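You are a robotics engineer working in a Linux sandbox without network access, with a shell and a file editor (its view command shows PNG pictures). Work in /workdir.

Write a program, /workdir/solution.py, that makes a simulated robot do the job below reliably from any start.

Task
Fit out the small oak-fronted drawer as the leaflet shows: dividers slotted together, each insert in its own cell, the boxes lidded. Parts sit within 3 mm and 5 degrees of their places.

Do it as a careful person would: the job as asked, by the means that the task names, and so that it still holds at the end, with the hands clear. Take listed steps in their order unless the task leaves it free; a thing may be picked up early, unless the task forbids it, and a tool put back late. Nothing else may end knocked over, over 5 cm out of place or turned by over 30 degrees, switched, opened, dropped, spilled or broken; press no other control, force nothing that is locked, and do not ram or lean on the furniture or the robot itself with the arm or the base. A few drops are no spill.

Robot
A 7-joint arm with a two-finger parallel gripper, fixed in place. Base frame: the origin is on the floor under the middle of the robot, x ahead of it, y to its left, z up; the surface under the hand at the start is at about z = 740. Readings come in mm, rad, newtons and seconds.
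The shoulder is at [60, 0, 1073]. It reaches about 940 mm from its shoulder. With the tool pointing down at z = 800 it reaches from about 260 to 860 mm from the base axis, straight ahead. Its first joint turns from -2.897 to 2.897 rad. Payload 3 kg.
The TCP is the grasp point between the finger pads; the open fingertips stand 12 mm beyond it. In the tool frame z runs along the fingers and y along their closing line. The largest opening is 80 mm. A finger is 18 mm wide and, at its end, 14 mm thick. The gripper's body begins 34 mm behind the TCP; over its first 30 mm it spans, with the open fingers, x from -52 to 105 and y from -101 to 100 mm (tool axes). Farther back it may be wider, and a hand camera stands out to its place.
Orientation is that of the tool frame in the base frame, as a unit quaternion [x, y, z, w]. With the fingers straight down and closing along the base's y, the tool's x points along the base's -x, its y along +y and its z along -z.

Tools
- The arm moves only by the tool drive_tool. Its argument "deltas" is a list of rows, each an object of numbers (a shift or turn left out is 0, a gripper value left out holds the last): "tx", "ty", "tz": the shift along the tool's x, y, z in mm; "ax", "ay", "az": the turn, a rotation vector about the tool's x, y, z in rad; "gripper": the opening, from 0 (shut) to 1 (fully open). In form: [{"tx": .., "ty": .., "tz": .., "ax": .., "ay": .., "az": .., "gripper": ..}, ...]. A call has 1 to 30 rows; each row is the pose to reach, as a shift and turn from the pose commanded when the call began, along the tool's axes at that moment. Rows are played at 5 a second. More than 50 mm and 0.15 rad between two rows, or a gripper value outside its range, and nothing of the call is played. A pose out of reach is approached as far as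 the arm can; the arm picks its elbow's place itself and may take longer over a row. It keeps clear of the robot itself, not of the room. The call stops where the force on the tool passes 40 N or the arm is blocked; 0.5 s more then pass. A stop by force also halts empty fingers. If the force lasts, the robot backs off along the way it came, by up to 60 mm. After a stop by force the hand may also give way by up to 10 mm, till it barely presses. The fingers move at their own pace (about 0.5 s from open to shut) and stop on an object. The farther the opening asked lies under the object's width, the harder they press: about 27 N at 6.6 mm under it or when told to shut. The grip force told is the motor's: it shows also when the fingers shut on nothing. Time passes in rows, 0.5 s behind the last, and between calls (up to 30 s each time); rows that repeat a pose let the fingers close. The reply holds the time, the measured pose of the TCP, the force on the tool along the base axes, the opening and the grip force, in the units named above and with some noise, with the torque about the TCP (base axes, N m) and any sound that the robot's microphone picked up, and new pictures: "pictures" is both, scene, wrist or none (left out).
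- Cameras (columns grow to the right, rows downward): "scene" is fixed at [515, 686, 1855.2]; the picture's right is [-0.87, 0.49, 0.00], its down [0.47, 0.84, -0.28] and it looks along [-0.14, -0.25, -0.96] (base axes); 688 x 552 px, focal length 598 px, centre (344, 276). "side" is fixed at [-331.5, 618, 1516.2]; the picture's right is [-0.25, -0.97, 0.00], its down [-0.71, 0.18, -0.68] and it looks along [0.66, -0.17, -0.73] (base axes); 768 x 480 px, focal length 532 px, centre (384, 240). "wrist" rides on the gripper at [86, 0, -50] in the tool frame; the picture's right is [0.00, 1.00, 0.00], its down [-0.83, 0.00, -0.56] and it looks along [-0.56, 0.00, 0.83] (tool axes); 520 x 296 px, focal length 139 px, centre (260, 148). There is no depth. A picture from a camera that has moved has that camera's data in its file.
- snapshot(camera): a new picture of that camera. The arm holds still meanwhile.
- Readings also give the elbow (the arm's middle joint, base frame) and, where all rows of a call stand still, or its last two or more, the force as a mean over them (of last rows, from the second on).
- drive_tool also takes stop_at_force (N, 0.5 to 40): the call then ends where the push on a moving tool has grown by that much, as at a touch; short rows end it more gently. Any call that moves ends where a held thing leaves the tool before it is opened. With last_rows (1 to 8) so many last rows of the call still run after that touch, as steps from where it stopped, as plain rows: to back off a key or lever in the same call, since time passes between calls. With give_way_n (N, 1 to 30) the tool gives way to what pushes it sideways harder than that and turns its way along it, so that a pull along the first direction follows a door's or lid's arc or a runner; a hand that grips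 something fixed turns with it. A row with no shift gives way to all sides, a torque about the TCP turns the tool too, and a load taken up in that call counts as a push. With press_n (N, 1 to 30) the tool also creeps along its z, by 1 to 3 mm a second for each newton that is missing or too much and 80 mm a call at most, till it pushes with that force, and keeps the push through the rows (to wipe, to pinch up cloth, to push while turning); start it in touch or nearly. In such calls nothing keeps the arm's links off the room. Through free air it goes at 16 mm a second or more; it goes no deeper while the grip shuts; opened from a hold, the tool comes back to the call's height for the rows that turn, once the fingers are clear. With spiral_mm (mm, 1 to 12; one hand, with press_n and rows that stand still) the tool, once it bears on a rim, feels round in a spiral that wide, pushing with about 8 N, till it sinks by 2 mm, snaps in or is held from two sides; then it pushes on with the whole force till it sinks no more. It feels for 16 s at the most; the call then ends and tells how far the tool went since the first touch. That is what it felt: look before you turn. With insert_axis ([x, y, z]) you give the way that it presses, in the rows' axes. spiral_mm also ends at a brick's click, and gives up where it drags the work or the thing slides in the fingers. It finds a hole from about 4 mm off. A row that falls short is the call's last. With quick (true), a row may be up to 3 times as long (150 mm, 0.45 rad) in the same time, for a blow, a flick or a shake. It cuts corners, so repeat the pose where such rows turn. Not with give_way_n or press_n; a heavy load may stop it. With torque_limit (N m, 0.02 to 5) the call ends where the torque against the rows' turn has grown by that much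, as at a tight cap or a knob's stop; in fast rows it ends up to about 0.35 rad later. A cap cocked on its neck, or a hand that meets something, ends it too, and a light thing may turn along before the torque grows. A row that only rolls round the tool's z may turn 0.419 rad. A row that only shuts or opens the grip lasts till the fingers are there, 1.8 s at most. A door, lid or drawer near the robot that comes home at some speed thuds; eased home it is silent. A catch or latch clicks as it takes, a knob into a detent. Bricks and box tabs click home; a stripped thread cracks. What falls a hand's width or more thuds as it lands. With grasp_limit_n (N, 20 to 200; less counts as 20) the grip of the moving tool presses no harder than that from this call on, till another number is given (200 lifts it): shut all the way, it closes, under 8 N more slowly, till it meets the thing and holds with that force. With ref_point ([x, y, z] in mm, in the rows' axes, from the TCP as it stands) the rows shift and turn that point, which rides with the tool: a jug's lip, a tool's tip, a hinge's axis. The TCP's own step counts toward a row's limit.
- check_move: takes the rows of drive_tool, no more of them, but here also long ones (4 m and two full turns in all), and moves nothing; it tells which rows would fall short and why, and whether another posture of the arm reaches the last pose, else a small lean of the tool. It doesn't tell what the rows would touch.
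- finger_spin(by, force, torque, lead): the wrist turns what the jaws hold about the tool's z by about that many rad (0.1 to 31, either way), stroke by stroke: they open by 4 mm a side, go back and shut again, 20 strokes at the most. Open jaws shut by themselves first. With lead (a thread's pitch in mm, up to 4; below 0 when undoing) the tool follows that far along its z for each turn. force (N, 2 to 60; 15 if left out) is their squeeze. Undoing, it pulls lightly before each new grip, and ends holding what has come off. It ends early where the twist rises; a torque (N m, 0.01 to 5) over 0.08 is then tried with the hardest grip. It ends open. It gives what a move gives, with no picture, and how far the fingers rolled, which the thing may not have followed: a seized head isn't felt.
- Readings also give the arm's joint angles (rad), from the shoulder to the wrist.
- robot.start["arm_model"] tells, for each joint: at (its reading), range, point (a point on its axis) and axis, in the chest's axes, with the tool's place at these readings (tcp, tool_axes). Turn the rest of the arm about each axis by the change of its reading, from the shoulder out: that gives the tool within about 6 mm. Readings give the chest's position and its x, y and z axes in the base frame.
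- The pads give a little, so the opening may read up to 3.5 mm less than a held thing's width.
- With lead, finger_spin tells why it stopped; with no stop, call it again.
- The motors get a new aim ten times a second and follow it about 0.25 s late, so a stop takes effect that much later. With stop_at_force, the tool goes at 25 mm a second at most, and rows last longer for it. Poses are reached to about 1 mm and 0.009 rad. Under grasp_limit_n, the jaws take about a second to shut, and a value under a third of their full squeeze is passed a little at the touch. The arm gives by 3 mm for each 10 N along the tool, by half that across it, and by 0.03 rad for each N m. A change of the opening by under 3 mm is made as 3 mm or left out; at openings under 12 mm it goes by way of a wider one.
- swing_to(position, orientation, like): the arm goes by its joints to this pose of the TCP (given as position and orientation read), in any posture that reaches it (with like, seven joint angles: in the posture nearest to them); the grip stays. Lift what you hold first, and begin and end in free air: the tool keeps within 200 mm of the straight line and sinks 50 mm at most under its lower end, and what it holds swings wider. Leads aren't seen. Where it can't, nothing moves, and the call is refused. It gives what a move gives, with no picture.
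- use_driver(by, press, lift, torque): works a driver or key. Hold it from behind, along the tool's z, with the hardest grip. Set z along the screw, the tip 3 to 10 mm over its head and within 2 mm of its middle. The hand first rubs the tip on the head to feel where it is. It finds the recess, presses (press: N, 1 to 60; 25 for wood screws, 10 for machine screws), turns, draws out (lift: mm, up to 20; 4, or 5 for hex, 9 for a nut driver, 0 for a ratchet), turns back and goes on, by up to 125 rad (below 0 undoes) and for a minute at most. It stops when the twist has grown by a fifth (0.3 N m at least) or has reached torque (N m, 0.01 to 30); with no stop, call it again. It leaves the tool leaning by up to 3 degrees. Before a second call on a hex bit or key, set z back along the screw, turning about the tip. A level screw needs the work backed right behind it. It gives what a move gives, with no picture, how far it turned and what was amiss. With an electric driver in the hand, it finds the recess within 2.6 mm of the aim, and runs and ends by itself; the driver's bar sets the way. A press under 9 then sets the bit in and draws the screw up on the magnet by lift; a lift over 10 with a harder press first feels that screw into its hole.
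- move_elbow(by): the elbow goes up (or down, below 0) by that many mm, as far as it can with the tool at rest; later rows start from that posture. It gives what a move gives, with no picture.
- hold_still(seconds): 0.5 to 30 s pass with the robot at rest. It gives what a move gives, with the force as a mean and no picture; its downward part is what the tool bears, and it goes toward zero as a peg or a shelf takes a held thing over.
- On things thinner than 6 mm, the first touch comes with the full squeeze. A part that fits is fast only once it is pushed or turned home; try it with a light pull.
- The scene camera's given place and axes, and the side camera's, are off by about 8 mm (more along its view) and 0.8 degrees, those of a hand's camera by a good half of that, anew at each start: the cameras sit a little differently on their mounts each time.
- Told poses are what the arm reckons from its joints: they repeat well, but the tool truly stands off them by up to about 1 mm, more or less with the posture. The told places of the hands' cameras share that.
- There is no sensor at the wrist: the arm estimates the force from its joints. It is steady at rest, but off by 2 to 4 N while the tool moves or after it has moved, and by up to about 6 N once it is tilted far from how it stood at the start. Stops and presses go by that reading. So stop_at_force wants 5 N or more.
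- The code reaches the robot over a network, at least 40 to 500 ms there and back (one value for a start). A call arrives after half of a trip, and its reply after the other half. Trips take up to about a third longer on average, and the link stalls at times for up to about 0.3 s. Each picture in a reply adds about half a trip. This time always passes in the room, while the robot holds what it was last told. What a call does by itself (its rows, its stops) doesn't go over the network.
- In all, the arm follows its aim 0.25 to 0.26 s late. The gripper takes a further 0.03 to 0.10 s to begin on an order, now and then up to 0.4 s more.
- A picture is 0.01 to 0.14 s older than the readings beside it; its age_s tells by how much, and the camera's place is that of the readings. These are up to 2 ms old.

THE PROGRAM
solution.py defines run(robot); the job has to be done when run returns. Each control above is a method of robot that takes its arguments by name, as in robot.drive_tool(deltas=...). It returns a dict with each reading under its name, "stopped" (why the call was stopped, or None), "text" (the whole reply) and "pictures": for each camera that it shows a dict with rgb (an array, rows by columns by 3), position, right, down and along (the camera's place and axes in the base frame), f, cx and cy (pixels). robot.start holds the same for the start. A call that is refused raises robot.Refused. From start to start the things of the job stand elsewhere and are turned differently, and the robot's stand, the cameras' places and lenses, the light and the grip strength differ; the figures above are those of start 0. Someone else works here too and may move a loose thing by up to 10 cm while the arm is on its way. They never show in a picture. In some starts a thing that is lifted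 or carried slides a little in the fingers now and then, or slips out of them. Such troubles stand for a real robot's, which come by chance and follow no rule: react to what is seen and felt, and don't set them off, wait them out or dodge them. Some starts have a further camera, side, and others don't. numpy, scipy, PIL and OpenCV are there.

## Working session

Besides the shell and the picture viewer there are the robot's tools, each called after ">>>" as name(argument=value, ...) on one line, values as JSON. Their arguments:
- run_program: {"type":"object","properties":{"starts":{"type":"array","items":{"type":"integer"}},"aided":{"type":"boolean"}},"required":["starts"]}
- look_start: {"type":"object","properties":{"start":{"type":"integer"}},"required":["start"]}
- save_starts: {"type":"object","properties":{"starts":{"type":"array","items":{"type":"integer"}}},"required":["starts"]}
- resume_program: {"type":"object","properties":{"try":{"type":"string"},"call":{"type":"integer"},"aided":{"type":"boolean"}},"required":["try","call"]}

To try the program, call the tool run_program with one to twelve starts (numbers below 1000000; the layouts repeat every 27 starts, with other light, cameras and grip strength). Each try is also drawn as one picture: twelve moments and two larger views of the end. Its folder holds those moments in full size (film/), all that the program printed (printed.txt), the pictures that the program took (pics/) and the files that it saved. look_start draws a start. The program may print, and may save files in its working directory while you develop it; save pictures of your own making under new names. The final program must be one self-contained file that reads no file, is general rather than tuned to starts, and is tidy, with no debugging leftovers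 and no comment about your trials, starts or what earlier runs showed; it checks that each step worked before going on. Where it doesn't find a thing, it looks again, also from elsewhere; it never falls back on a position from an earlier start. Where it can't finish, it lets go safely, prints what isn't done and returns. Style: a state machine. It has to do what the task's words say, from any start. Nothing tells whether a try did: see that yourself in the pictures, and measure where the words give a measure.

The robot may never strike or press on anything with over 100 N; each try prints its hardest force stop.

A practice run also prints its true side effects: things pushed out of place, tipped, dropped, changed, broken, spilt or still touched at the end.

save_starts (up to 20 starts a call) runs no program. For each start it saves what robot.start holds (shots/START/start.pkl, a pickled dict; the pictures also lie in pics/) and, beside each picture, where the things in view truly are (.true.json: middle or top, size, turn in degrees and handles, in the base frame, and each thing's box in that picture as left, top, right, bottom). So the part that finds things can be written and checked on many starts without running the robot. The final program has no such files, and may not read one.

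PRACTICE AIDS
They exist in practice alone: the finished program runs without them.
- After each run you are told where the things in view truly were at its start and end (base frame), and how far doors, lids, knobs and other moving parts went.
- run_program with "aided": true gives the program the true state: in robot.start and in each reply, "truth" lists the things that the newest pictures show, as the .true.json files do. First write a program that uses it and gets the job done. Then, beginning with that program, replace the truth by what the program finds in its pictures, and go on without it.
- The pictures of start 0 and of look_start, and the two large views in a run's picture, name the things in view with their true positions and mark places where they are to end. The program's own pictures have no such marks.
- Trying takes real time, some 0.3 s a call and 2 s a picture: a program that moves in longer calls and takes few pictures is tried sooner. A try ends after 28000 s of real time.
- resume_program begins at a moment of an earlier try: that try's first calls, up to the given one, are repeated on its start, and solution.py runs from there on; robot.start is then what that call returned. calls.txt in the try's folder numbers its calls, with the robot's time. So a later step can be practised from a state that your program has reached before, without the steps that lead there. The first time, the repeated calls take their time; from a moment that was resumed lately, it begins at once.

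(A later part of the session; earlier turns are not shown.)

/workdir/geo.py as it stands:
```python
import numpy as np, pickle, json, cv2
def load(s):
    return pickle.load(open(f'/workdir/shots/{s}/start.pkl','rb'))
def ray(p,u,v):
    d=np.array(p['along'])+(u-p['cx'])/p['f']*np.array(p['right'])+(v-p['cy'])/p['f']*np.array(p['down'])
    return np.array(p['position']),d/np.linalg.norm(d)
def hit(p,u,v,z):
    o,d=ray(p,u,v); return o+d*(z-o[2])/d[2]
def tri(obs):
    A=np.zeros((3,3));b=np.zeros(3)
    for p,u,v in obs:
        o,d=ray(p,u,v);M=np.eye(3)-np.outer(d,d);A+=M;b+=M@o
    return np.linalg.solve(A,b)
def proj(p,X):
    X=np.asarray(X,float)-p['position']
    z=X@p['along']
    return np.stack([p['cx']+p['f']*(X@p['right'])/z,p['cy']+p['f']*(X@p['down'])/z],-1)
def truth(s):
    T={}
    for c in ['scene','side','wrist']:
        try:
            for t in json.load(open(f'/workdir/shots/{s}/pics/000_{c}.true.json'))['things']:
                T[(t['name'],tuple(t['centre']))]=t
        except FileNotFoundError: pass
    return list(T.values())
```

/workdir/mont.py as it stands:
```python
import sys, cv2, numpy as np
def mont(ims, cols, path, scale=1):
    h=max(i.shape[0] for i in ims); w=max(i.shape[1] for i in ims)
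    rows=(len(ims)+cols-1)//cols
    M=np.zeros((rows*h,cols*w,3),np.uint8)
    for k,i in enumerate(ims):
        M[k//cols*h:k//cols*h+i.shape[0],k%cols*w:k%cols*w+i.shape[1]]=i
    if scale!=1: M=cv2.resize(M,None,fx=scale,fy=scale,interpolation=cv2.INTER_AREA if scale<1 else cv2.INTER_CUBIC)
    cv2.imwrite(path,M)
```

View /workdir/v/a.png

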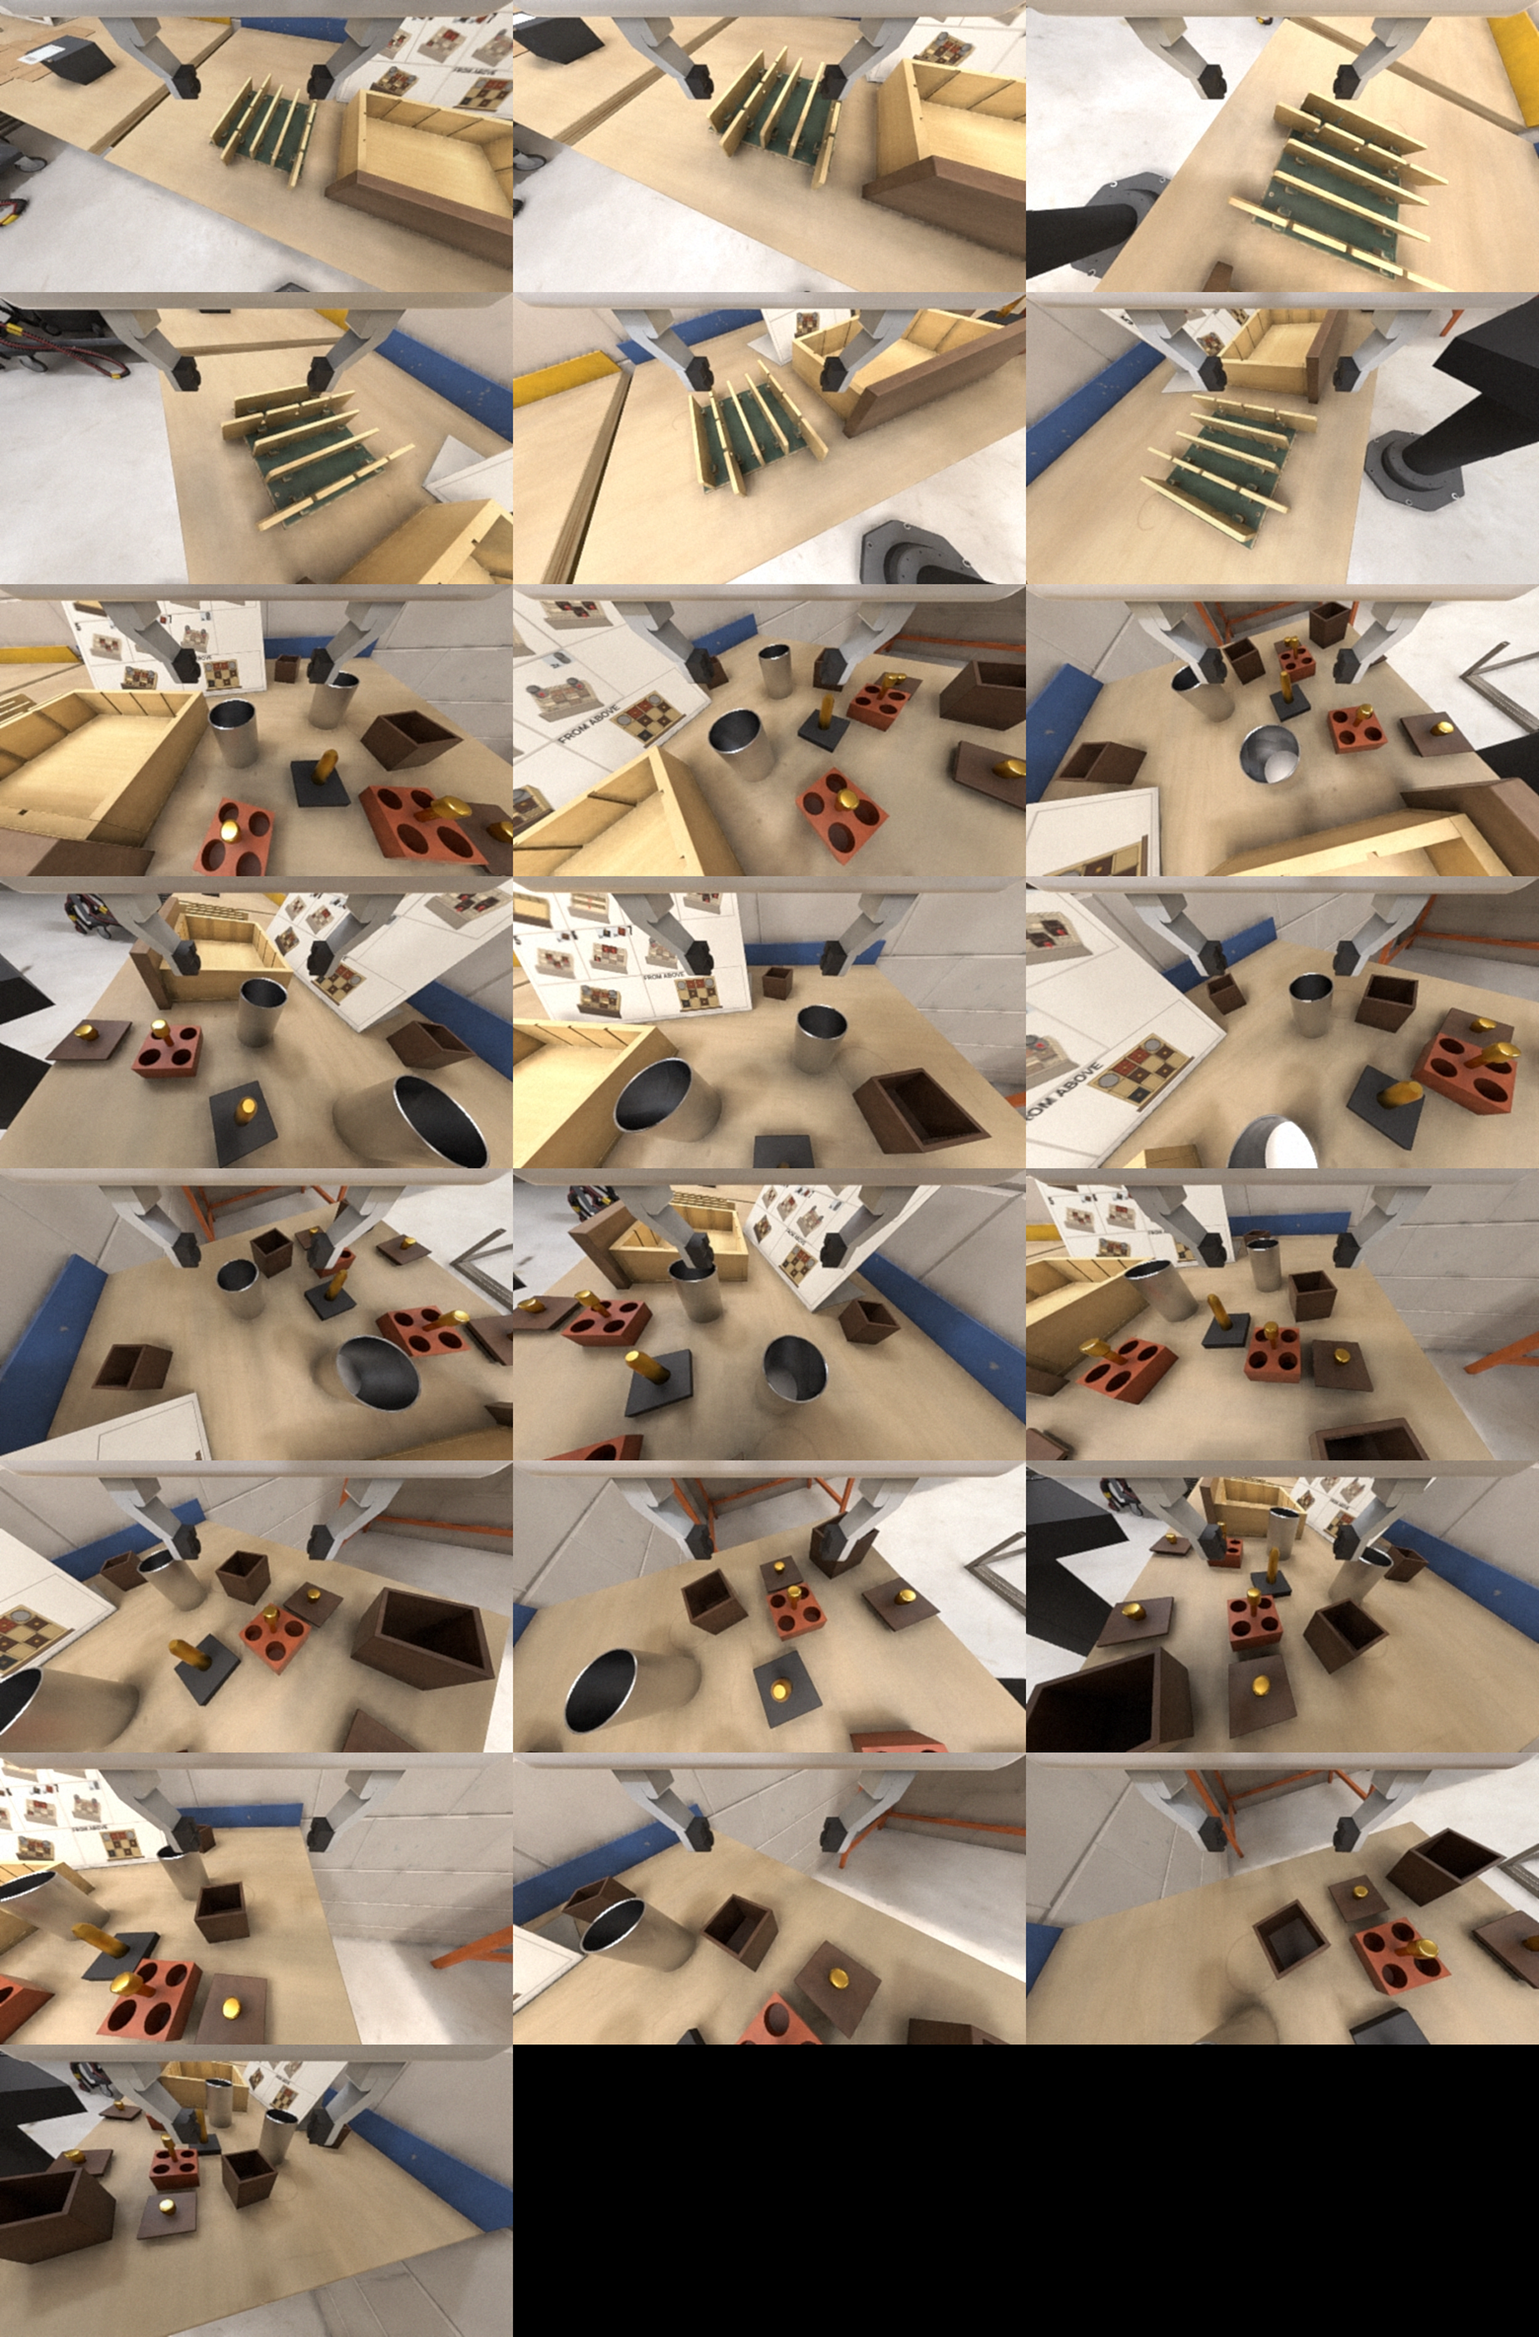

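```bash
mkdir -p /workdir/src; cd /workdir; cat > src/10_geometry.py <<'EOF'
import itertools

import cv2
import numpy as np
from scipy.spatial.transform import Rotation

TABLE = 740.0


# ----------------------------------------------------------------- geometry

def frame(position=(0, 0, 0), rotation=None):
    pose = np.eye(4)
    pose[:3, 3] = position
    if rotation is not None:
        pose[:3, :3] = rotation
    return pose


def shift(x=0.0, y=0.0, z=0.0):
    return frame((x, y, z))


def turn(axis, degrees):
    return frame(rotation=Rotation.from_euler(axis, degrees, degrees=True).as_matrix())


def flat(x, y, z, yaw):
    return shift(x, y, z) @ turn("z", yaw)


def inverse(pose):
    return frame(-pose[:3, :3].T @ pose[:3, 3], pose[:3, :3].T)


def place(pose, points):
    return np.asarray(points, float) @ pose[:3, :3].T + pose[:3, 3]


def from_step(step):
    """Pose of a shift (mm) and a rotation vector (rad)."""
    return frame(step[:3], Rotation.from_rotvec(step[3:]).as_matrix())


def to_step(pose):
    return np.r_[pose[:3, 3], Rotation.from_matrix(pose[:3, :3]).as_rotvec()]


def heading(vector):
    return float(np.degrees(np.arctan2(vector[1], vector[0])))


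def lean(pose):
    """Angle between a pose's z axis and the vertical, in degrees."""
    return float(np.degrees(np.arccos(np.clip(pose[2, 2], -1, 1))))


def gap_to(a, b):
    return float(np.linalg.norm(a[:3, 3] - b[:3, 3]))


def box_distance(points, boxes):
    """Signed distance of each point to the nearest box (rows x0, x1, y0, y1, z0, z1)."""
    out = np.maximum(boxes[:, 0::2] - points[:, None], points[:, None] - boxes[:, 1::2])
    return (np.linalg.norm(np.maximum(out, 0), axis=2) + np.minimum(out.max(2), 0)).min(1)


def hidden(eye, points, boxes):
    """Which points are hidden from the eye by any of the boxes."""
    ray = eye - points
    ray = np.where(np.abs(ray) < 1e-9, 1e-9, ray)[:, None]
    a = (boxes[:, 0::2] + 0.15 - points[:, None]) / ray
    b = (boxes[:, 1::2] - 0.15 - points[:, None]) / ray
    enter, leave = np.minimum(a, b).max(2), np.maximum(a, b).min(2)
    return ((leave > np.maximum(enter, 0)) & (enter < 1)).any(1)


EOF
cat > src/20_shapes.py <<'EOF'
# ------------------------------------------------------------------- shapes

WALL_TOP, FLOOR, PITCH = 66.0, 8.0, 66.0
HALF_WIDTH, HALF_DEPTH, WALL = 129.0, 96.0, 12.0
DIVIDER_HEIGHT = 40.0


class Shape:
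    """A rigid thing, its origin in the middle of its foot: edges to see and boxes to avoid."""

    def __init__(self, kind, height, spacing=3.0):
        self.kind, self.height, self.spacing = kind, height, spacing
        self.edges = np.zeros((0, 9))  # point, tangent, direction of the brighter side
        self.boxes = np.zeros((0, 6))
        self.hull = np.zeros((0, 3))  # points on the surface

    def line(self, a, b, bright=(0, 0, 0)):
        a, b = np.array(a, float), np.array(b, float)
        length = np.linalg.norm(b - a)
        tangent, trim = (b - a) / length, min(2.0, length / 2.5)
        points = np.linspace(a + trim * tangent, b - trim * tangent, max(2, int(length / self.spacing)))
        rest = np.tile(np.r_[tangent, bright], (len(points), 1))
        self.edges = np.vstack([self.edges, np.c_[points, rest]])

    def circle(self, centre, radius, bright=0):
        angle = np.linspace(0, 2 * np.pi, int(2 * np.pi * radius / self.spacing), endpoint=False)
        out = np.c_[np.cos(angle), np.sin(angle), 0 * angle]
        along = np.c_[-out[:, 1], out[:, 0], out[:, 2]]
        self.edges = np.vstack([self.edges, np.c_[centre + radius * out, along, bright * out]])

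    def square(self, half, z, bright=0):
        for s in (-1, 1):
            self.line((-half, s * half, z), (half, s * half, z), (0, s * bright, 0))
            self.line((s * half, -half, z), (s * half, half, z), (s * bright, 0, 0))

    def cuboid(self, half, low, high):
        self.square(half, low)
        self.square(half, high)
        for x, y in itertools.product((-half, half), repeat=2):
            self.line((x, y, low), (x, y, high))
        self.solid((-half, half), (-half, half), (low, high))

    def solid(self, xs, ys, zs):
        box = np.r_[sorted(xs), sorted(ys), sorted(zs)]
        self.boxes = np.vstack([self.boxes, box])
        ticks = [np.linspace(a, b, 2 + int((b - a) / 10)) for a, b in box.reshape(3, 2)]
        grid = np.stack(np.meshgrid(*ticks), -1).reshape(-1, 3)
        self.hull = np.vstack([self.hull, grid[box_distance(grid, box[None]) > -0.01]])


def drawer_shape():
    """x runs to the right and y to the back, as seen from the oak front."""
    shape = Shape("drawer", 95.0, spacing=6.0)
    a, b, top = HALF_WIDTH, HALF_DEPTH, WALL_TOP
    for axes, reach, span, grooves in (([0, 1, 2], b, a, (-PITCH, 0, PITCH)),
                                       ([1, 0, 2], a, b, (-PITCH / 2, PITCH / 2))):
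        def at(*point, axes=axes):
            return [point[k] for k in axes]

        cuts = np.r_[-span, np.add.outer(grooves, (-3.5, 3.5)).ravel(), span].reshape(-1, 2)
        for s in (-1, 1):
            face = s * reach
            for start, end in cuts:
                shape.line(at(start, face, top), at(end, face, top), at(0, s, 0))
                shape.line(at(start, face, FLOOR), at(end, face, FLOOR))
                shape.solid(*at((start, end), (face, face + 4 * s), (0, top)))
            for groove, k in itertools.product(grooves, (-1, 1)):
                shape.line(at(groove + 3.5 * k, face, FLOOR + 5), at(groove + 3.5 * k, face, top), at(k, 0, 0))
            outer = face + WALL * s
            shape.line(at(-span - WALL, outer, top), at(span + WALL, outer, top))
            shape.solid(*at((-span - WALL, span + WALL), (face + 4 * s, outer), (0, top)))
    back, front, half, high = -b - WALL, -b - WALL - 18, 157.0, shape.height
    for y in (back, front):
        shape.line((-half, y, high), (half, y, high))
    for x in (-half, half):
        shape.line((x, back, high), (x, front, high))
        for y in (back, front):
            shape.line((x, y, 10), (x, y, high))
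    shape.solid((-half, half), (front, back), (0, high))
    return shape


def divider_shape(kind, length, notches, notched_above):
    shape = Shape(kind, DIVIDER_HEIGHT, spacing=4.0)
    half, top = length / 2, DIVIDER_HEIGHT
    whole = [(-half, half)]
    pieces = np.r_[-half, np.add.outer(notches, (-3.5, 3.5)).ravel(), half].reshape(-1, 2)
    for spans, heights in zip((whole, pieces) if notched_above else (pieces, whole), ((0, top / 2), (top / 2, top))):
        for start, end in spans:
            shape.solid((start, end), (-3, 3), heights)
            for x, y in itertools.product((start, end), (-3, 3)):
                shape.line((x, y, heights[0]), (x, y, heights[1]))
            for s in (-1, 1):
                if heights[0]:
                    shape.line((start, 3 * s, top), (end, 3 * s, top), (0, -s, 0))
                    x = end if s > 0 else start
                    shape.line((x, -3, top), (x, 3, top), (-s, 0, 0))
                else:
                    shape.line((start, 3 * s, 0), (end, 3 * s, 0))
    return shape


def box_shape():
    shape = Shape("box", 56.0)
    shape.cuboid(29, 0, 56)
    shape.square(25, 56, bright=1)
    return shape


def lid_shape():
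    shape = Shape("lid", 28.0)
    shape.cuboid(29, 7, 12)
    shape.solid((-24, 24), (-24, 24), (0, 7))
    shape.solid((-8, 8), (-8, 8), (12, 28))
    return shape


def block_shape():
    shape = Shape("block", 68.0)
    shape.cuboid(29, 0, 30)
    for x, y in itertools.product((-14.5, 14.5), repeat=2):
        shape.circle((x, y, 30), 10, bright=1)
    shape.solid((-7, 7), (-7, 7), (30, 68))
    return shape


def stand_shape():
    shape = Shape("stand", 72.0)
    shape.cuboid(29, 0, 12)
    shape.solid((-9, 9), (-9, 9), (12, 72))
    return shape


def cup_shape():
    shape = Shape("cup", 86.0, spacing=2.0)
    shape.circle((0, 0, 86), 27.5, bright=1)
    for angle in np.radians((15, 35, 55, 75)):
        x, y = 29 * np.cos(angle), 29 * np.sin(angle)
        shape.solid((-x, x), (-y, y), (0, 86))
    return shape


def hand_boxes(gap):
    """The gripper, its camera and the wrist in the tool frame, for an opening."""
    half = gap / 2
    fingers = [[-w, w, *sorted((s * (half + near), s * (half + far))), low, high]
               for s in (-1, 1)
               for w, near, far, low, high in ((9, 0, 14, -8, 12), (10, 2, 21, -22, -8), (11, 4, 27, -34, -22))]
    return np.array(fingers + [[-19, 19, -102, 102, -50, -34], [-27, 27, -104, 104, -110, -50],
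                               [-53, -19, -18, 18, -90, -46], [76, 114, -22, 22, -88, -49],
                               [19, 114, -22, 22, -112, -70], [-55, 55, -95, 55, -290, -110]], float)


DRAWER = drawer_shape()
SHAPES = {shape.kind: shape for shape in (
    divider_shape("long divider", 265.0, (-PITCH, 0, PITCH), True),
    divider_shape("short divider", 199.0, (-PITCH / 2, PITCH / 2), False),
    box_shape(), lid_shape(), block_shape(), stand_shape(), cup_shape())}


class Body:
    """A shape and where it is believed to be."""

    def __init__(self, shape, pose):
        self.shape, self.pose = shape, pose
        self.kind = shape.kind


EOF
cat > src/30_vision.py <<'EOF'
# ------------------------------------------------------------------- vision

def spread(across, up, tip, yaw):
    """Standard deviations of a pose: shifts in mm, turns in degrees."""
    return np.r_[across, across, up, np.radians([tip, tip, yaw])]


ON_TABLE = spread(20, 0, 0, 20)


class View:
    """One picture, with the pose of its camera and, for the wrist camera, of the hand."""

    def __init__(self, picture, mount=None, hand_in_camera=None, gap=0.0):
        self.rgb = picture["rgb"]
        self.image = cv2.GaussianBlur(self.rgb.astype(np.float32), (0, 0), 0.6)
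        axes = Rotation.from_matrix(np.c_[picture["right"], picture["down"], picture["along"]])
        self.told = frame(picture["position"], axes.as_matrix())
        self.pose = self.told if mount is None else self.told @ mount
        self.focal = picture["f"]
        self.centre = np.array([picture["cx"], picture["cy"]]) - 0.5
        self.hand_in_camera, self.gap = hand_in_camera, gap

    def project(self, points):
        """Pixels and depths of points of the base frame."""
        local = place(inverse(self.pose), points)
        depth = np.maximum(local[..., 2], 1e-3)
        return self.centre + self.focal * local[..., :2] / depth[..., None], depth

    def sees(self, points, bodies=()):
        pixels, depth = self.project(points)
        size = np.array(self.rgb.shape[1::-1])
        seen = (depth > 25) & (pixels > 4).all(1) & (pixels < size - 5).all(1)
        screens = [(body.pose, body.shape.boxes) for body in bodies]
        if self.hand_in_camera is not None:
            screens.append((self.pose @ self.hand_in_camera, hand_boxes(self.gap)[:7] + [-2, 2] * 3))
        for pose, boxes in screens:
            back = inverse(pose)
            seen[seen] = ~hidden(place(back, self.pose[:3, 3]), place(back, points[seen]), boxes)
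        return seen

    def sample(self, pixels, image=None):
        pixels = np.clip(pixels, -9, 9999).astype(np.float32)
        return cv2.remap(self.image if image is None else image, pixels[..., 0], pixels[..., 1],
                         cv2.INTER_LINEAR if image is not None else cv2.INTER_CUBIC,
                         borderMode=cv2.BORDER_REPLICATE)


class Edges:
    """The edges of a body that a view should show, and where the picture has them."""

    def __init__(self, view, body, scene):
        self.view, self.body = view, body
        edges = body.shape.edges
        edges = edges[view.sees(place(body.pose, edges[:, :3]), [body] + [b for b in scene if b is not body])]
        pixels, along = self.pixels(edges[:, :3]), self.pixels(edges[:, :3] + edges[:, 3:6])
        length = np.linalg.norm(along - pixels, axis=1)
        keep = length > 0.12
        edges, pixels, along = edges[keep], pixels[keep], ((along - pixels) / (length[:, None] + 1e-9))[keep]
        self.points, self.along = edges[:, :3], along
        self.normal = np.c_[-along[:, 1], along[:, 0]]
        self.polarity = np.sign(((self.pixels(edges[:, :3] + edges[:, 6:]) - pixels) * self.normal).sum(1))
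        self.density = np.minimum(length[keep] * body.shape.spacing / 3, 1)
        self.found, self.contrast = pixels, np.zeros(len(pixels))

    def pixels(self, points):
        return self.view.project(place(self.body.pose, points))[0]

    def measure(self, reach):
        """Finds the nearest strong step in colour across each edge, within reach pixels."""
        if not len(self.points):
            return self
        pixels, steps = self.pixels(self.points), np.arange(-reach - 1, reach + 1.01, 0.25)
        across = pixels[:, None] + steps[:, None] * self.normal[:, None]
        profile = sum(self.view.sample(across + k * self.along[:, None]) for k in (-1, 0, 1)) / 3
        slope, steps = profile[:, 4:] - profile[:, :-4], steps[2:-2]
        size = np.sqrt((slope ** 2).mean(2)) * (slope.sum(2) * self.polarity[:, None] >= 0)
        peak = size[:, 1:-1] * ((size[:, 1:-1] >= size[:, 2:]) & (size[:, 1:-1] >= size[:, :-2]))
        rows = np.arange(len(pixels))
        best = (peak * np.exp(-0.5 * (steps[1:-1] / (0.6 * reach)) ** 2)).argmax(1)
        before, here, after = (size[rows, best + k] for k in range(3))
        bend = np.minimum(before - 2 * here + after, -1e-6)
        offset = steps[best + 1] + 0.25 * np.clip(0.5 * (before - after) / bend, -1, 1)
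        self.found = pixels + offset[:, None] * self.normal
        self.contrast = peak[rows, best] / (profile[rows, best + 3].mean(1) + 40)
        return self

    def misses(self):
        return ((self.found - self.pixels(self.points)) * self.normal).sum(1)

    def weights(self, scale):
        strength = np.clip((self.contrast - 0.015) / 0.07, 0, 1)
        return self.density * strength ** 2 / (1 + (self.misses() / scale) ** 2) ** 2

    def slopes(self, pose):
        """How far the edges move in the picture for a small step of the body along the axes of pose."""
        world = place(self.body.pose, self.points)
        local = place(inverse(self.view.pose), world)
        pull = np.c_[self.normal, -(self.normal * local[:, :2]).sum(1) / local[:, 2]]
        pull = self.view.focal / local[:, 2:] * pull @ self.view.pose[:3, :3].T @ pose[:3, :3]
        return np.c_[pull, np.cross(place(inverse(pose), world), pull)]


class Freedom:
    """Lets bodies or cameras step along their own axes in a fit, with a prior spread."""

    def __init__(self, things, sigma, pivot=(0, 0, 0)):
        self.things, self.sigma, self.pivot = things, np.asarray(sigma, float), shift(*pivot)
        self.step = np.zeros(6)

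    def slopes(self, edges):
        if edges.body in self.things:
            return edges.slopes(edges.body.pose @ self.pivot) * self.sigma
        if edges.view in self.things:
            return -edges.slopes(edges.view.pose @ self.pivot) * self.sigma
        return np.zeros((len(edges.points), 6))

    def advance(self, step):
        self.step += step
        for thing in self.things:
            thing.pose = thing.pose @ self.pivot @ from_step(step * self.sigma) @ inverse(self.pivot)


def fit(views, bodies, freedoms, scene=(), reaches=(4, 2.5, 1.5, 1.5)):
    """Moves what is free until the bodies' edges lie on those in the pictures. Returns the edges."""
    scene = list(dict.fromkeys([*bodies, *scene]))
    for reach in reaches:
        seen = [Edges(view, body, scene).measure(reach) for view in views for body in bodies]
        for scale in (0.8 * reach, 0.55 * reach, 0.4 * reach):
            slopes = np.vstack([np.hstack([free.slopes(edges) for free in freedoms]) for edges in seen])
            weights = np.concatenate([edges.weights(scale) for edges in seen]) / 0.6 ** 2
            misses = np.concatenate([edges.misses() for edges in seen])
            steps = np.linalg.solve(slopes.T @ (slopes * weights[:, None]) + np.eye(slopes.shape[1]),
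                                    slopes.T @ (weights * misses) - np.concatenate([f.step for f in freedoms]))
            for free, step in zip(freedoms, steps.reshape(-1, 6)):
                free.advance(step)
    return seen


def support(seen):
    """The share of the expected edges that the pictures bear out."""
    return sum(edges.weights(1.2).sum() for edges in seen) / (sum(edges.density.sum() for edges in seen) + 5)


EOF
cat > build.sh <<'EOF'
#!/bin/sh
cd /workdir; cat src/[0-9]*.py > core.py; python3 -c "import core"
EOF
chmod +x build.sh; ./build.sh
cat > dev.py <<'EOF'
import pickle, numpy as np, cv2
from core import *
from mont import mont
np.set_printoptions(precision=2,suppress=True,linewidth=200)
CAMT=frame([86.2,0,-51],Rotation.from_rotvec([-0.468,-0.468,1.520]).as_matrix())
def toolpose(l): return frame(l['position'],Rotation.from_quat(l['orientation']).as_matrix())
def wview(l,mount=None):
    m=np.eye(4) if mount is None else mount
    return View(l['pictures']['wrist'],mount,inverse(CAMT@m),l['finger_gap'])
def overlay(v,seen,k=3,crop=None,flip=True):
    im=cv2.resize(v.rgb[...,::-1].copy(),None,fx=k,fy=k,interpolation=cv2.INTER_CUBIC); allp=[]
    for e in seen:
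        if e.view is not v or not len(e.points): continue
        uv=e.pixels(e.points); allp.append(uv)
        for a,m,c in zip(uv,e.misses(),e.contrast):
            col=(255,128,0) if c<.04 else (0,255,0) if abs(m)<.5 else (0,0,255)
            cv2.circle(im,tuple(((a+.5)*k-.5).round().astype(int)),1,col,-1)
    if crop:
        c=np.vstack(allp) if allp else np.array([[260,148.]]); c=(c.min(0)+c.max(0))/2
        c=np.clip((c*k).astype(int),crop,np.array(im.shape[1::-1])-crop); im=im[c[1]-crop:c[1]+crop,c[0]-crop:c[0]+crop]
    return im[::-1,::-1] if flip else im
def kind_of(n):
    for k in SHAPES:
        if n.endswith(k): return k
def true_bodies(T):
    out=[]
    for t in T:
        k=kind_of(t['name'])
        if k: out.append(Body(SHAPES[k],flat(*t['centre'][:2],746 if 'divider' in k else 740,t['yaw'])))
    return out
def true_drawer(B):
    d=[b for b in B if 'divider' in b.kind]; c=np.mean([b.pose[:3,3] for b in d],0); y=heading(d[0].pose[:3,0])%180
    if y>170:y-=180
    return Body(DRAWER,flat(c[0],c[1],740,y-90)@shift(305,9))
EOF
cat > t1.py <<'EOF'
from dev import *
import geo,time
L4=pickle.load(open('runs/004_start0/log.pkl','rb')); L5=pickle.load(open('runs/005_start0/log.pkl','rb'))
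B=true_bodies(geo.truth(0)); D=true_drawer(B)
views=[wview(l) for t,l in L4[12:16]]+[wview(l) for t,l in L5 if t=='drawer']
t0=time.time()
fm=Freedom(views,spread(4,4,.6,.6)); 
fit(views,[D],[fm,Freedom([D],ON_TABLE)],reaches=(8,6,4,3))
mount=inverse(views[0].told)@views[0].pose; print(to_step(mount)*[1,1,1,1e3,1e3,1e3],time.time()-t0)
fm=Freedom(views,spread(4,4,.6,.6)); 
seen=fit(views,[D],[fm,Freedom([D],ON_TABLE)]+[Freedom([v],spread(.6,.6,.12,.12)) for v in views])
mount=mount@from_step(fm.step*fm.sigma); print(to_step(mount)*[1,1,1,1e3,1e3,1e3],time.time()-t0, D.pose[:3,3],heading(D.pose[:3,0]),support(seen))
pickle.dump(mount,open('m0.pkl','wb'))
pv=[wview(l,mount) for t,l in L5 if t in('part','lidside')]
parts=[b for b in B if 'divider' not in b.kind]; p0=[b.pose.copy() for b in parts]
seen=fit(pv,parts,[Freedom([b],spread(1,0,0,2)) for b in parts]+[Freedom([v],spread(.8,.8,.15,.15)) for v in pv],scene=[D])
for b,p in zip(parts,p0): print(b.kind,to_step(inverse(p)@b.pose)*[1,1,1,57,57,57],round(support([e for e in seen if e.body is b]),2))
mont([overlay(pv[i],seen,3) for i in (1,10)],1,'v/a.png')
pickle.dump(([v.pose for v in pv],[b.pose for b in parts]),open('p0.pkl','wb'))
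EOF
python3 t1.py
```

```text
[-2.52 -0.98 -0.17 12.05  4.7  -6.39] 0.6214308738708496
[-2.58 -1.04 -0.25 12.39  4.35 -4.95] 1.2696256637573242 [359.84 501.45 740.  ] -44.79542735215561 0.7314195667491509
box [ 2.93 -1.47  0.    0.    0.    0.65] 0.68
lid [0.17 1.89 0.   0.   0.   0.05] 0.73
box [-0.69 -0.44  0.    0.    0.    0.55] 0.77
lid [-1.29  0.35  0.    0.    0.   -0.25] 0.8
box [-0.44  0.08  0.    0.    0.   -0.14] 0.77
lid [ 0.36 -0.24  0.    0.    0.    0.  ] 0.78
cup [-0.06  1.85  0.    0.    0.    0.22] 0.72
block [ 0.74 -0.82  0.    0.    0.    0.42] 0.6
cup [1.08 0.53 0.   0.   0.   1.94] 0.78
block [ 0.29 -0.55  0.    0.    0.    0.2 ] 0.58
stand [-1.29 -0.48  0.    0.    0.    0.58] 0.81
```

View /workdir/v/a.png

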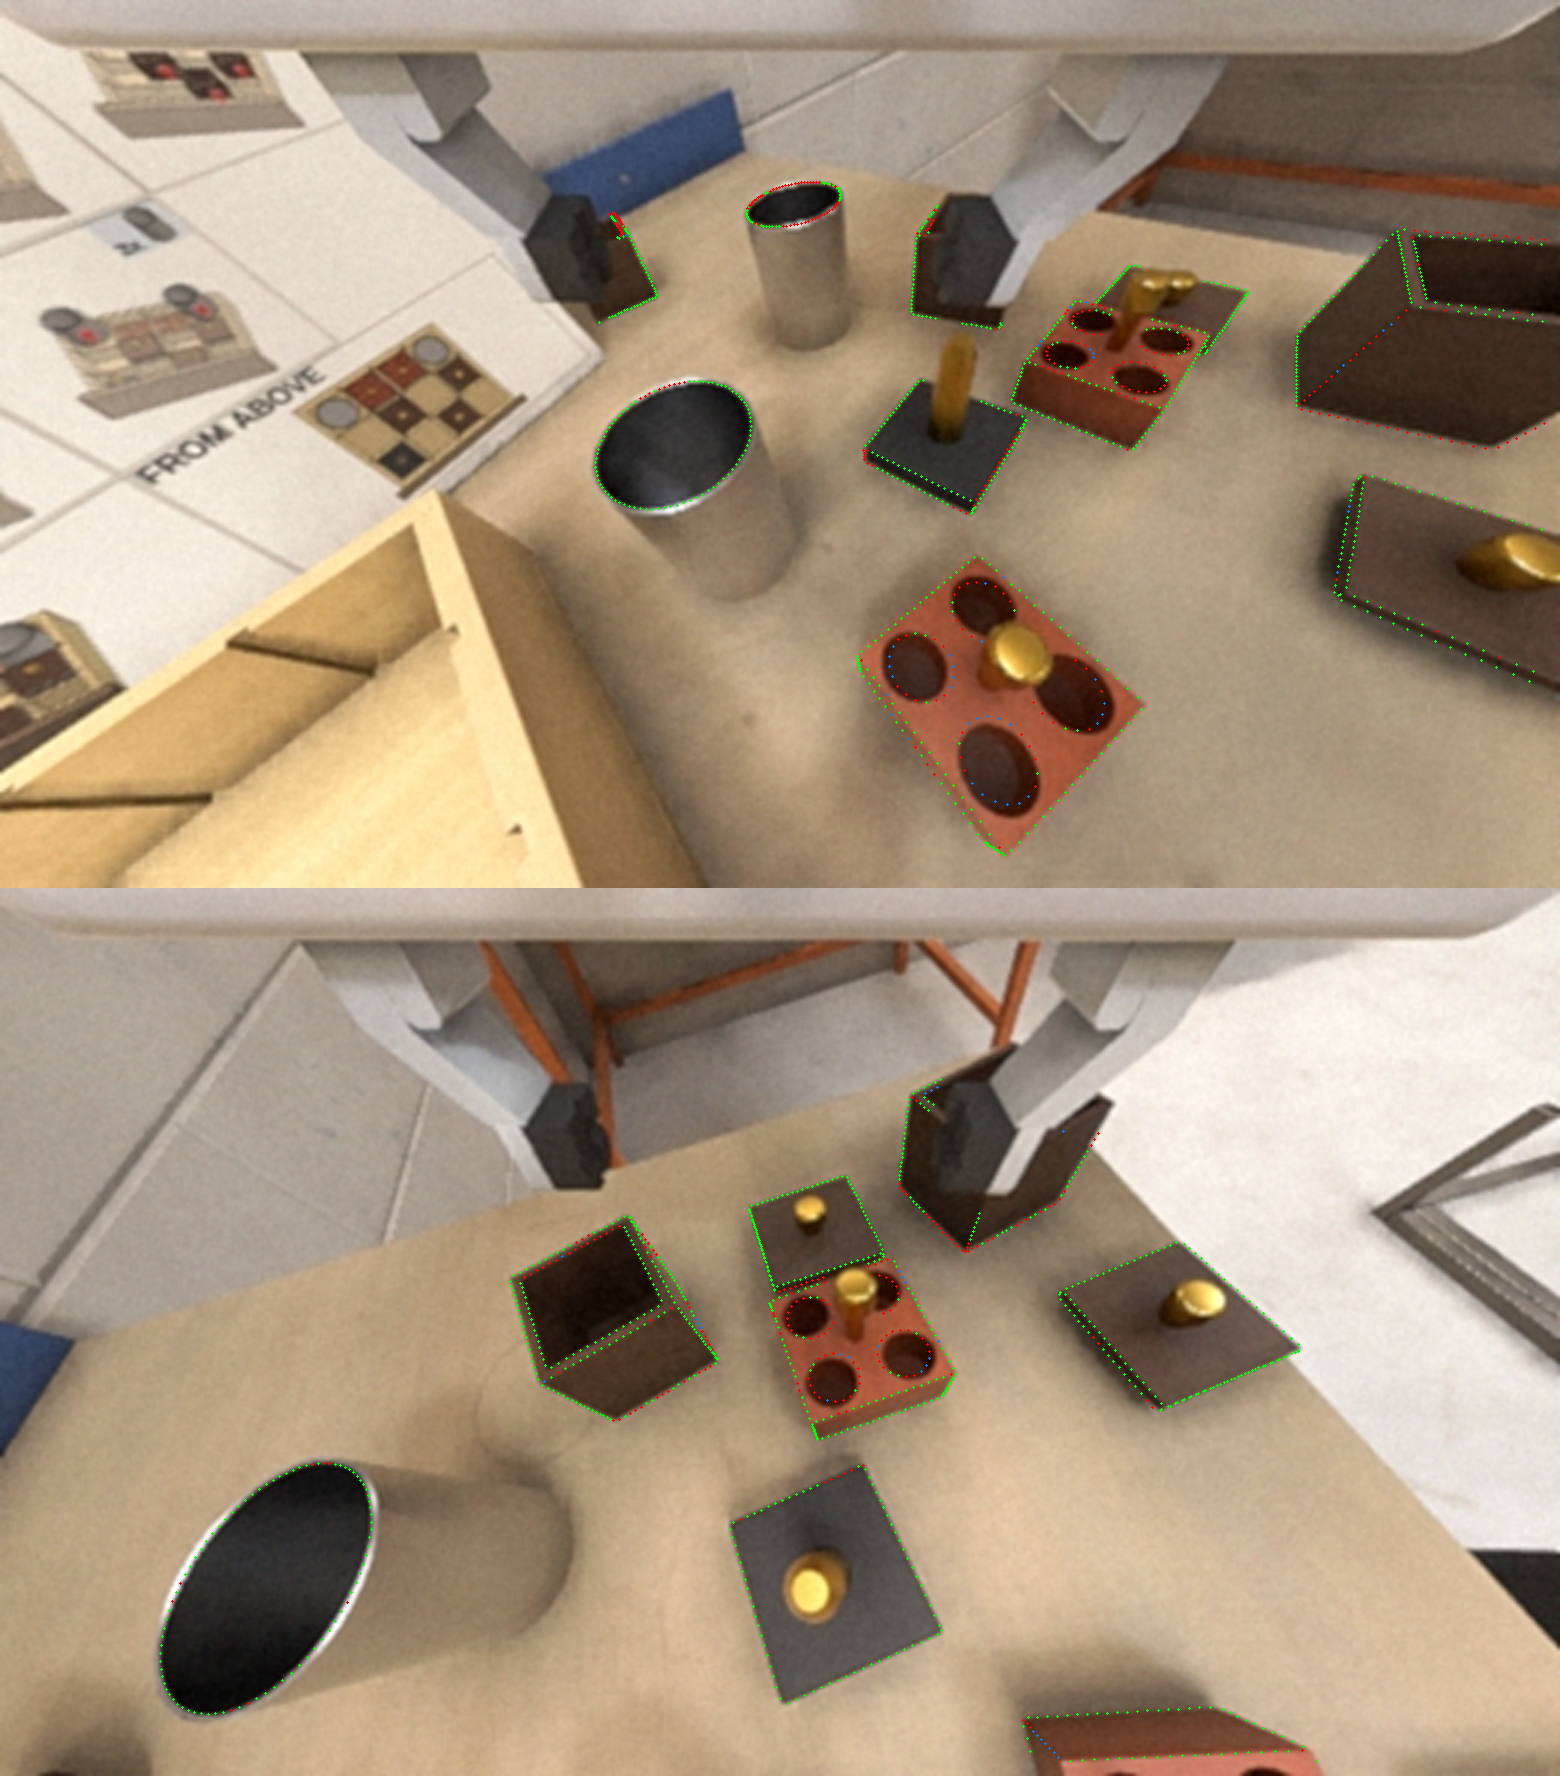

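```bash
cd /workdir; cat > t2.py <<'EOF'
from dev import *
import geo
from scipy.spatial import cKDTree
def mk(kind,d):
    s=Shape(kind,50)
    if kind=='box': s.cuboid(d['h'],0,d['H']); s.square(d['i'],d['H'],1)
    if kind=='lid': s.cuboid(d['h'],d['lo'],d['H']); s.solid((-24,24),(-24,24),(0,7)); s.solid((-8,8),(-8,8),(12,28))
    if kind=='block':
        s.cuboid(d['h'],0,d['H']); s.solid((-7,7),(-7,7),(30,68))
        for x,y in itertools.product((-d['o'],d['o']),repeat=2): s.circle((x,y,d['H']),d['r'],1)
    if kind=='stand': s.cuboid(d['h'],0,d['H']); s.solid((-9,9),(-9,9),(13,72))
    if kind=='cup': s.circle((0,0,d['H']),d['r'],1); s.solid((-9,9),(-9,9),(12,72))
    if 'divider' in kind:
        L,H,w,n,nd=d['L'],d['H'],d['w'],d['n'],d['nd']; up='long' in kind
        notches=(-66,0,66) if up else (-33,33); s.spacing=2.
        whole=[(-L,L)]; pieces=np.r_[-L,np.add.outer(notches,(-n,n)).ravel(),L].reshape(-1,2)
        for spans,h in zip((whole,pieces) if up else (pieces,whole),((0,nd),(nd,H))):
            for a,b in spans:
                s.solid((a,b),(-w,w),h)
                for x,y in itertools.product((a,b),(-w,w)): s.line((x,y,h[0]),(x,y,h[1]))
                for k in (-1,1):
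                    if h[0]: s.line((a,w*k,H),(b,w*k,H),(0,-k,0)); x=b if k>0 else a; s.line((x,-w,H),(x,w,H),(-k,0,0))
                    else: s.line((a,w*k,0),(b,w*k,0))
        for c in notches:
            for k in (-1,1): s.line((c-n,w*k,nd),(c+n,w*k,nd))
    return s
def dimfit(views,bodies,dims,scene,sig):
    for it in range(5):
        for b in bodies: b.shape=mk(b.kind,dims[b.kind])
        fr=[Freedom([b],spread(1,0,0,2)) for b in bodies]+[Freedom([v],sig) for v in views]
        seen=fit(views,bodies,fr,scene,reaches=(2.5,1.5) if it<2 else (1.5,))
        seen=[e for e in seen if len(e.points) and np.linalg.norm(e.body.pose[:3,3]-e.view.pose[:3,3])<260]
        keys=[(k,n) for k in dims for n in dims[k]]; J=[]
        for e in seen:
            row=np.zeros((len(e.points),len(keys))); idx=cKDTree(e.body.shape.edges[:,:3]).query(e.points)[1]
            for j,(k,n) in enumerate(keys):
                if k==e.body.kind:
                    d=dict(dims[k]); d[n]+=1e-4; P=mk(k,d).edges[idx,:3]
                    row[:,j]=((e.pixels(P)-e.pixels(e.points))*e.normal).sum(1)/1e-4
            # edge bias: shift toward the dark side
            a=e.view.sample((e.found+e.normal)[:,None])[:,0].mean(1); b=e.view.sample((e.found-e.normal)[:,None])[:,0].mean(1)
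            J.append(np.c_[row*2,(b-a)/(a+b+1),np.hstack([f.slopes(e) for f in fr])])
        J=np.vstack(J); w=np.concatenate([e.weights(.7) for e in seen])/.09; r=np.concatenate([e.misses() for e in seen])
        x=np.linalg.solve(J.T@(J*w[:,None])+np.eye(J.shape[1]),J.T@(w*r))
        for j,(k,n) in enumerate(keys): dims[k][n]+=2*x[j]
    print({k:{n:round(float(v),2) for n,v in d.items()} for k,d in dims.items()},'bias',x[len(keys)])
    return seen
if __name__=='__main__':
    L4=pickle.load(open('runs/004_start0/log.pkl','rb')); L5=pickle.load(open('runs/005_start0/log.pkl','rb'))
    mount=pickle.load(open('m0.pkl','rb'))
    B=true_bodies(geo.truth(0)); D=true_drawer(B)
    pv=[wview(l,mount) for t,l in L5 if t in('part','lidside')]
    parts=[b for b in B if 'divider' not in b.kind]
    dims=dict(box=dict(h=29.01,H=56.01,i=25.01),lid=dict(h=29.01,lo=7.01,H=12.03),block=dict(h=29.01,H=30.01,o=15.5,r=10.5),stand=dict(h=29.01,H=12.01),cup=dict(H=86.01,r=27.5))
    dimfit(pv,parts,dims,[D],spread(.8,.8,.15,.15))
    print([t for t,l in L4])
    rv=[wview(l,mount) for t,l in L5 if t=='rack']+[wview(l,mount) for t,l in L4[16:20] if 'wrist' in l['pictures']]
    dims={'long divider':dict(L=132.51,H=40.01,w=3.01,n=3.51,nd=20.005),'short divider':dict(L=99.51,H=40.01,w=3.01,n=3.51,nd=20.005)}
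    dv=[b for b in B if 'divider' in b.kind]
    seen=dimfit(rv,dv,dims,[D],spread(.8,.8,.15,.15))
    mont([overlay(rv[i],seen,5,crop=380) for i in (2,3,6,7,8,9)],3,'v/a.png',.8)
EOF
python3 t2.py
```

```text
{'box': {'h': 29.46, 'H': 56.26, 'i': 25.79}, 'lid': {'h': 29.39, 'lo': 6.01, 'H': 11.61}, 'block': {'h': 29.51, 'H': 30.09, 'o': 16.34, 'r': 10.58}, 'stand': {'h': 29.34, 'H': 14.07}, 'cup': {'H': 87.08, 'r': 28.33}} bias 0.6248941345248885
['leaf', 'leaf', 'leaf', 'leaf', 'leaf', 'leaf', 'leaf', 'leaf', 'leaf', 'leaf', 'leaf', 'leaf', '', '', '', '', '', '', '', '', '', '', '', '', '', '', '', '']
{'long divider': {'L': 132.44, 'H': 39.53, 'w': 2.89, 'n': 3.57, 'nd': 18.94}, 'short divider': {'L': 99.28, 'H': 39.66, 'w': 2.89, 'n': 3.63, 'nd': 20.47}} bias 0.6480566732772286
```

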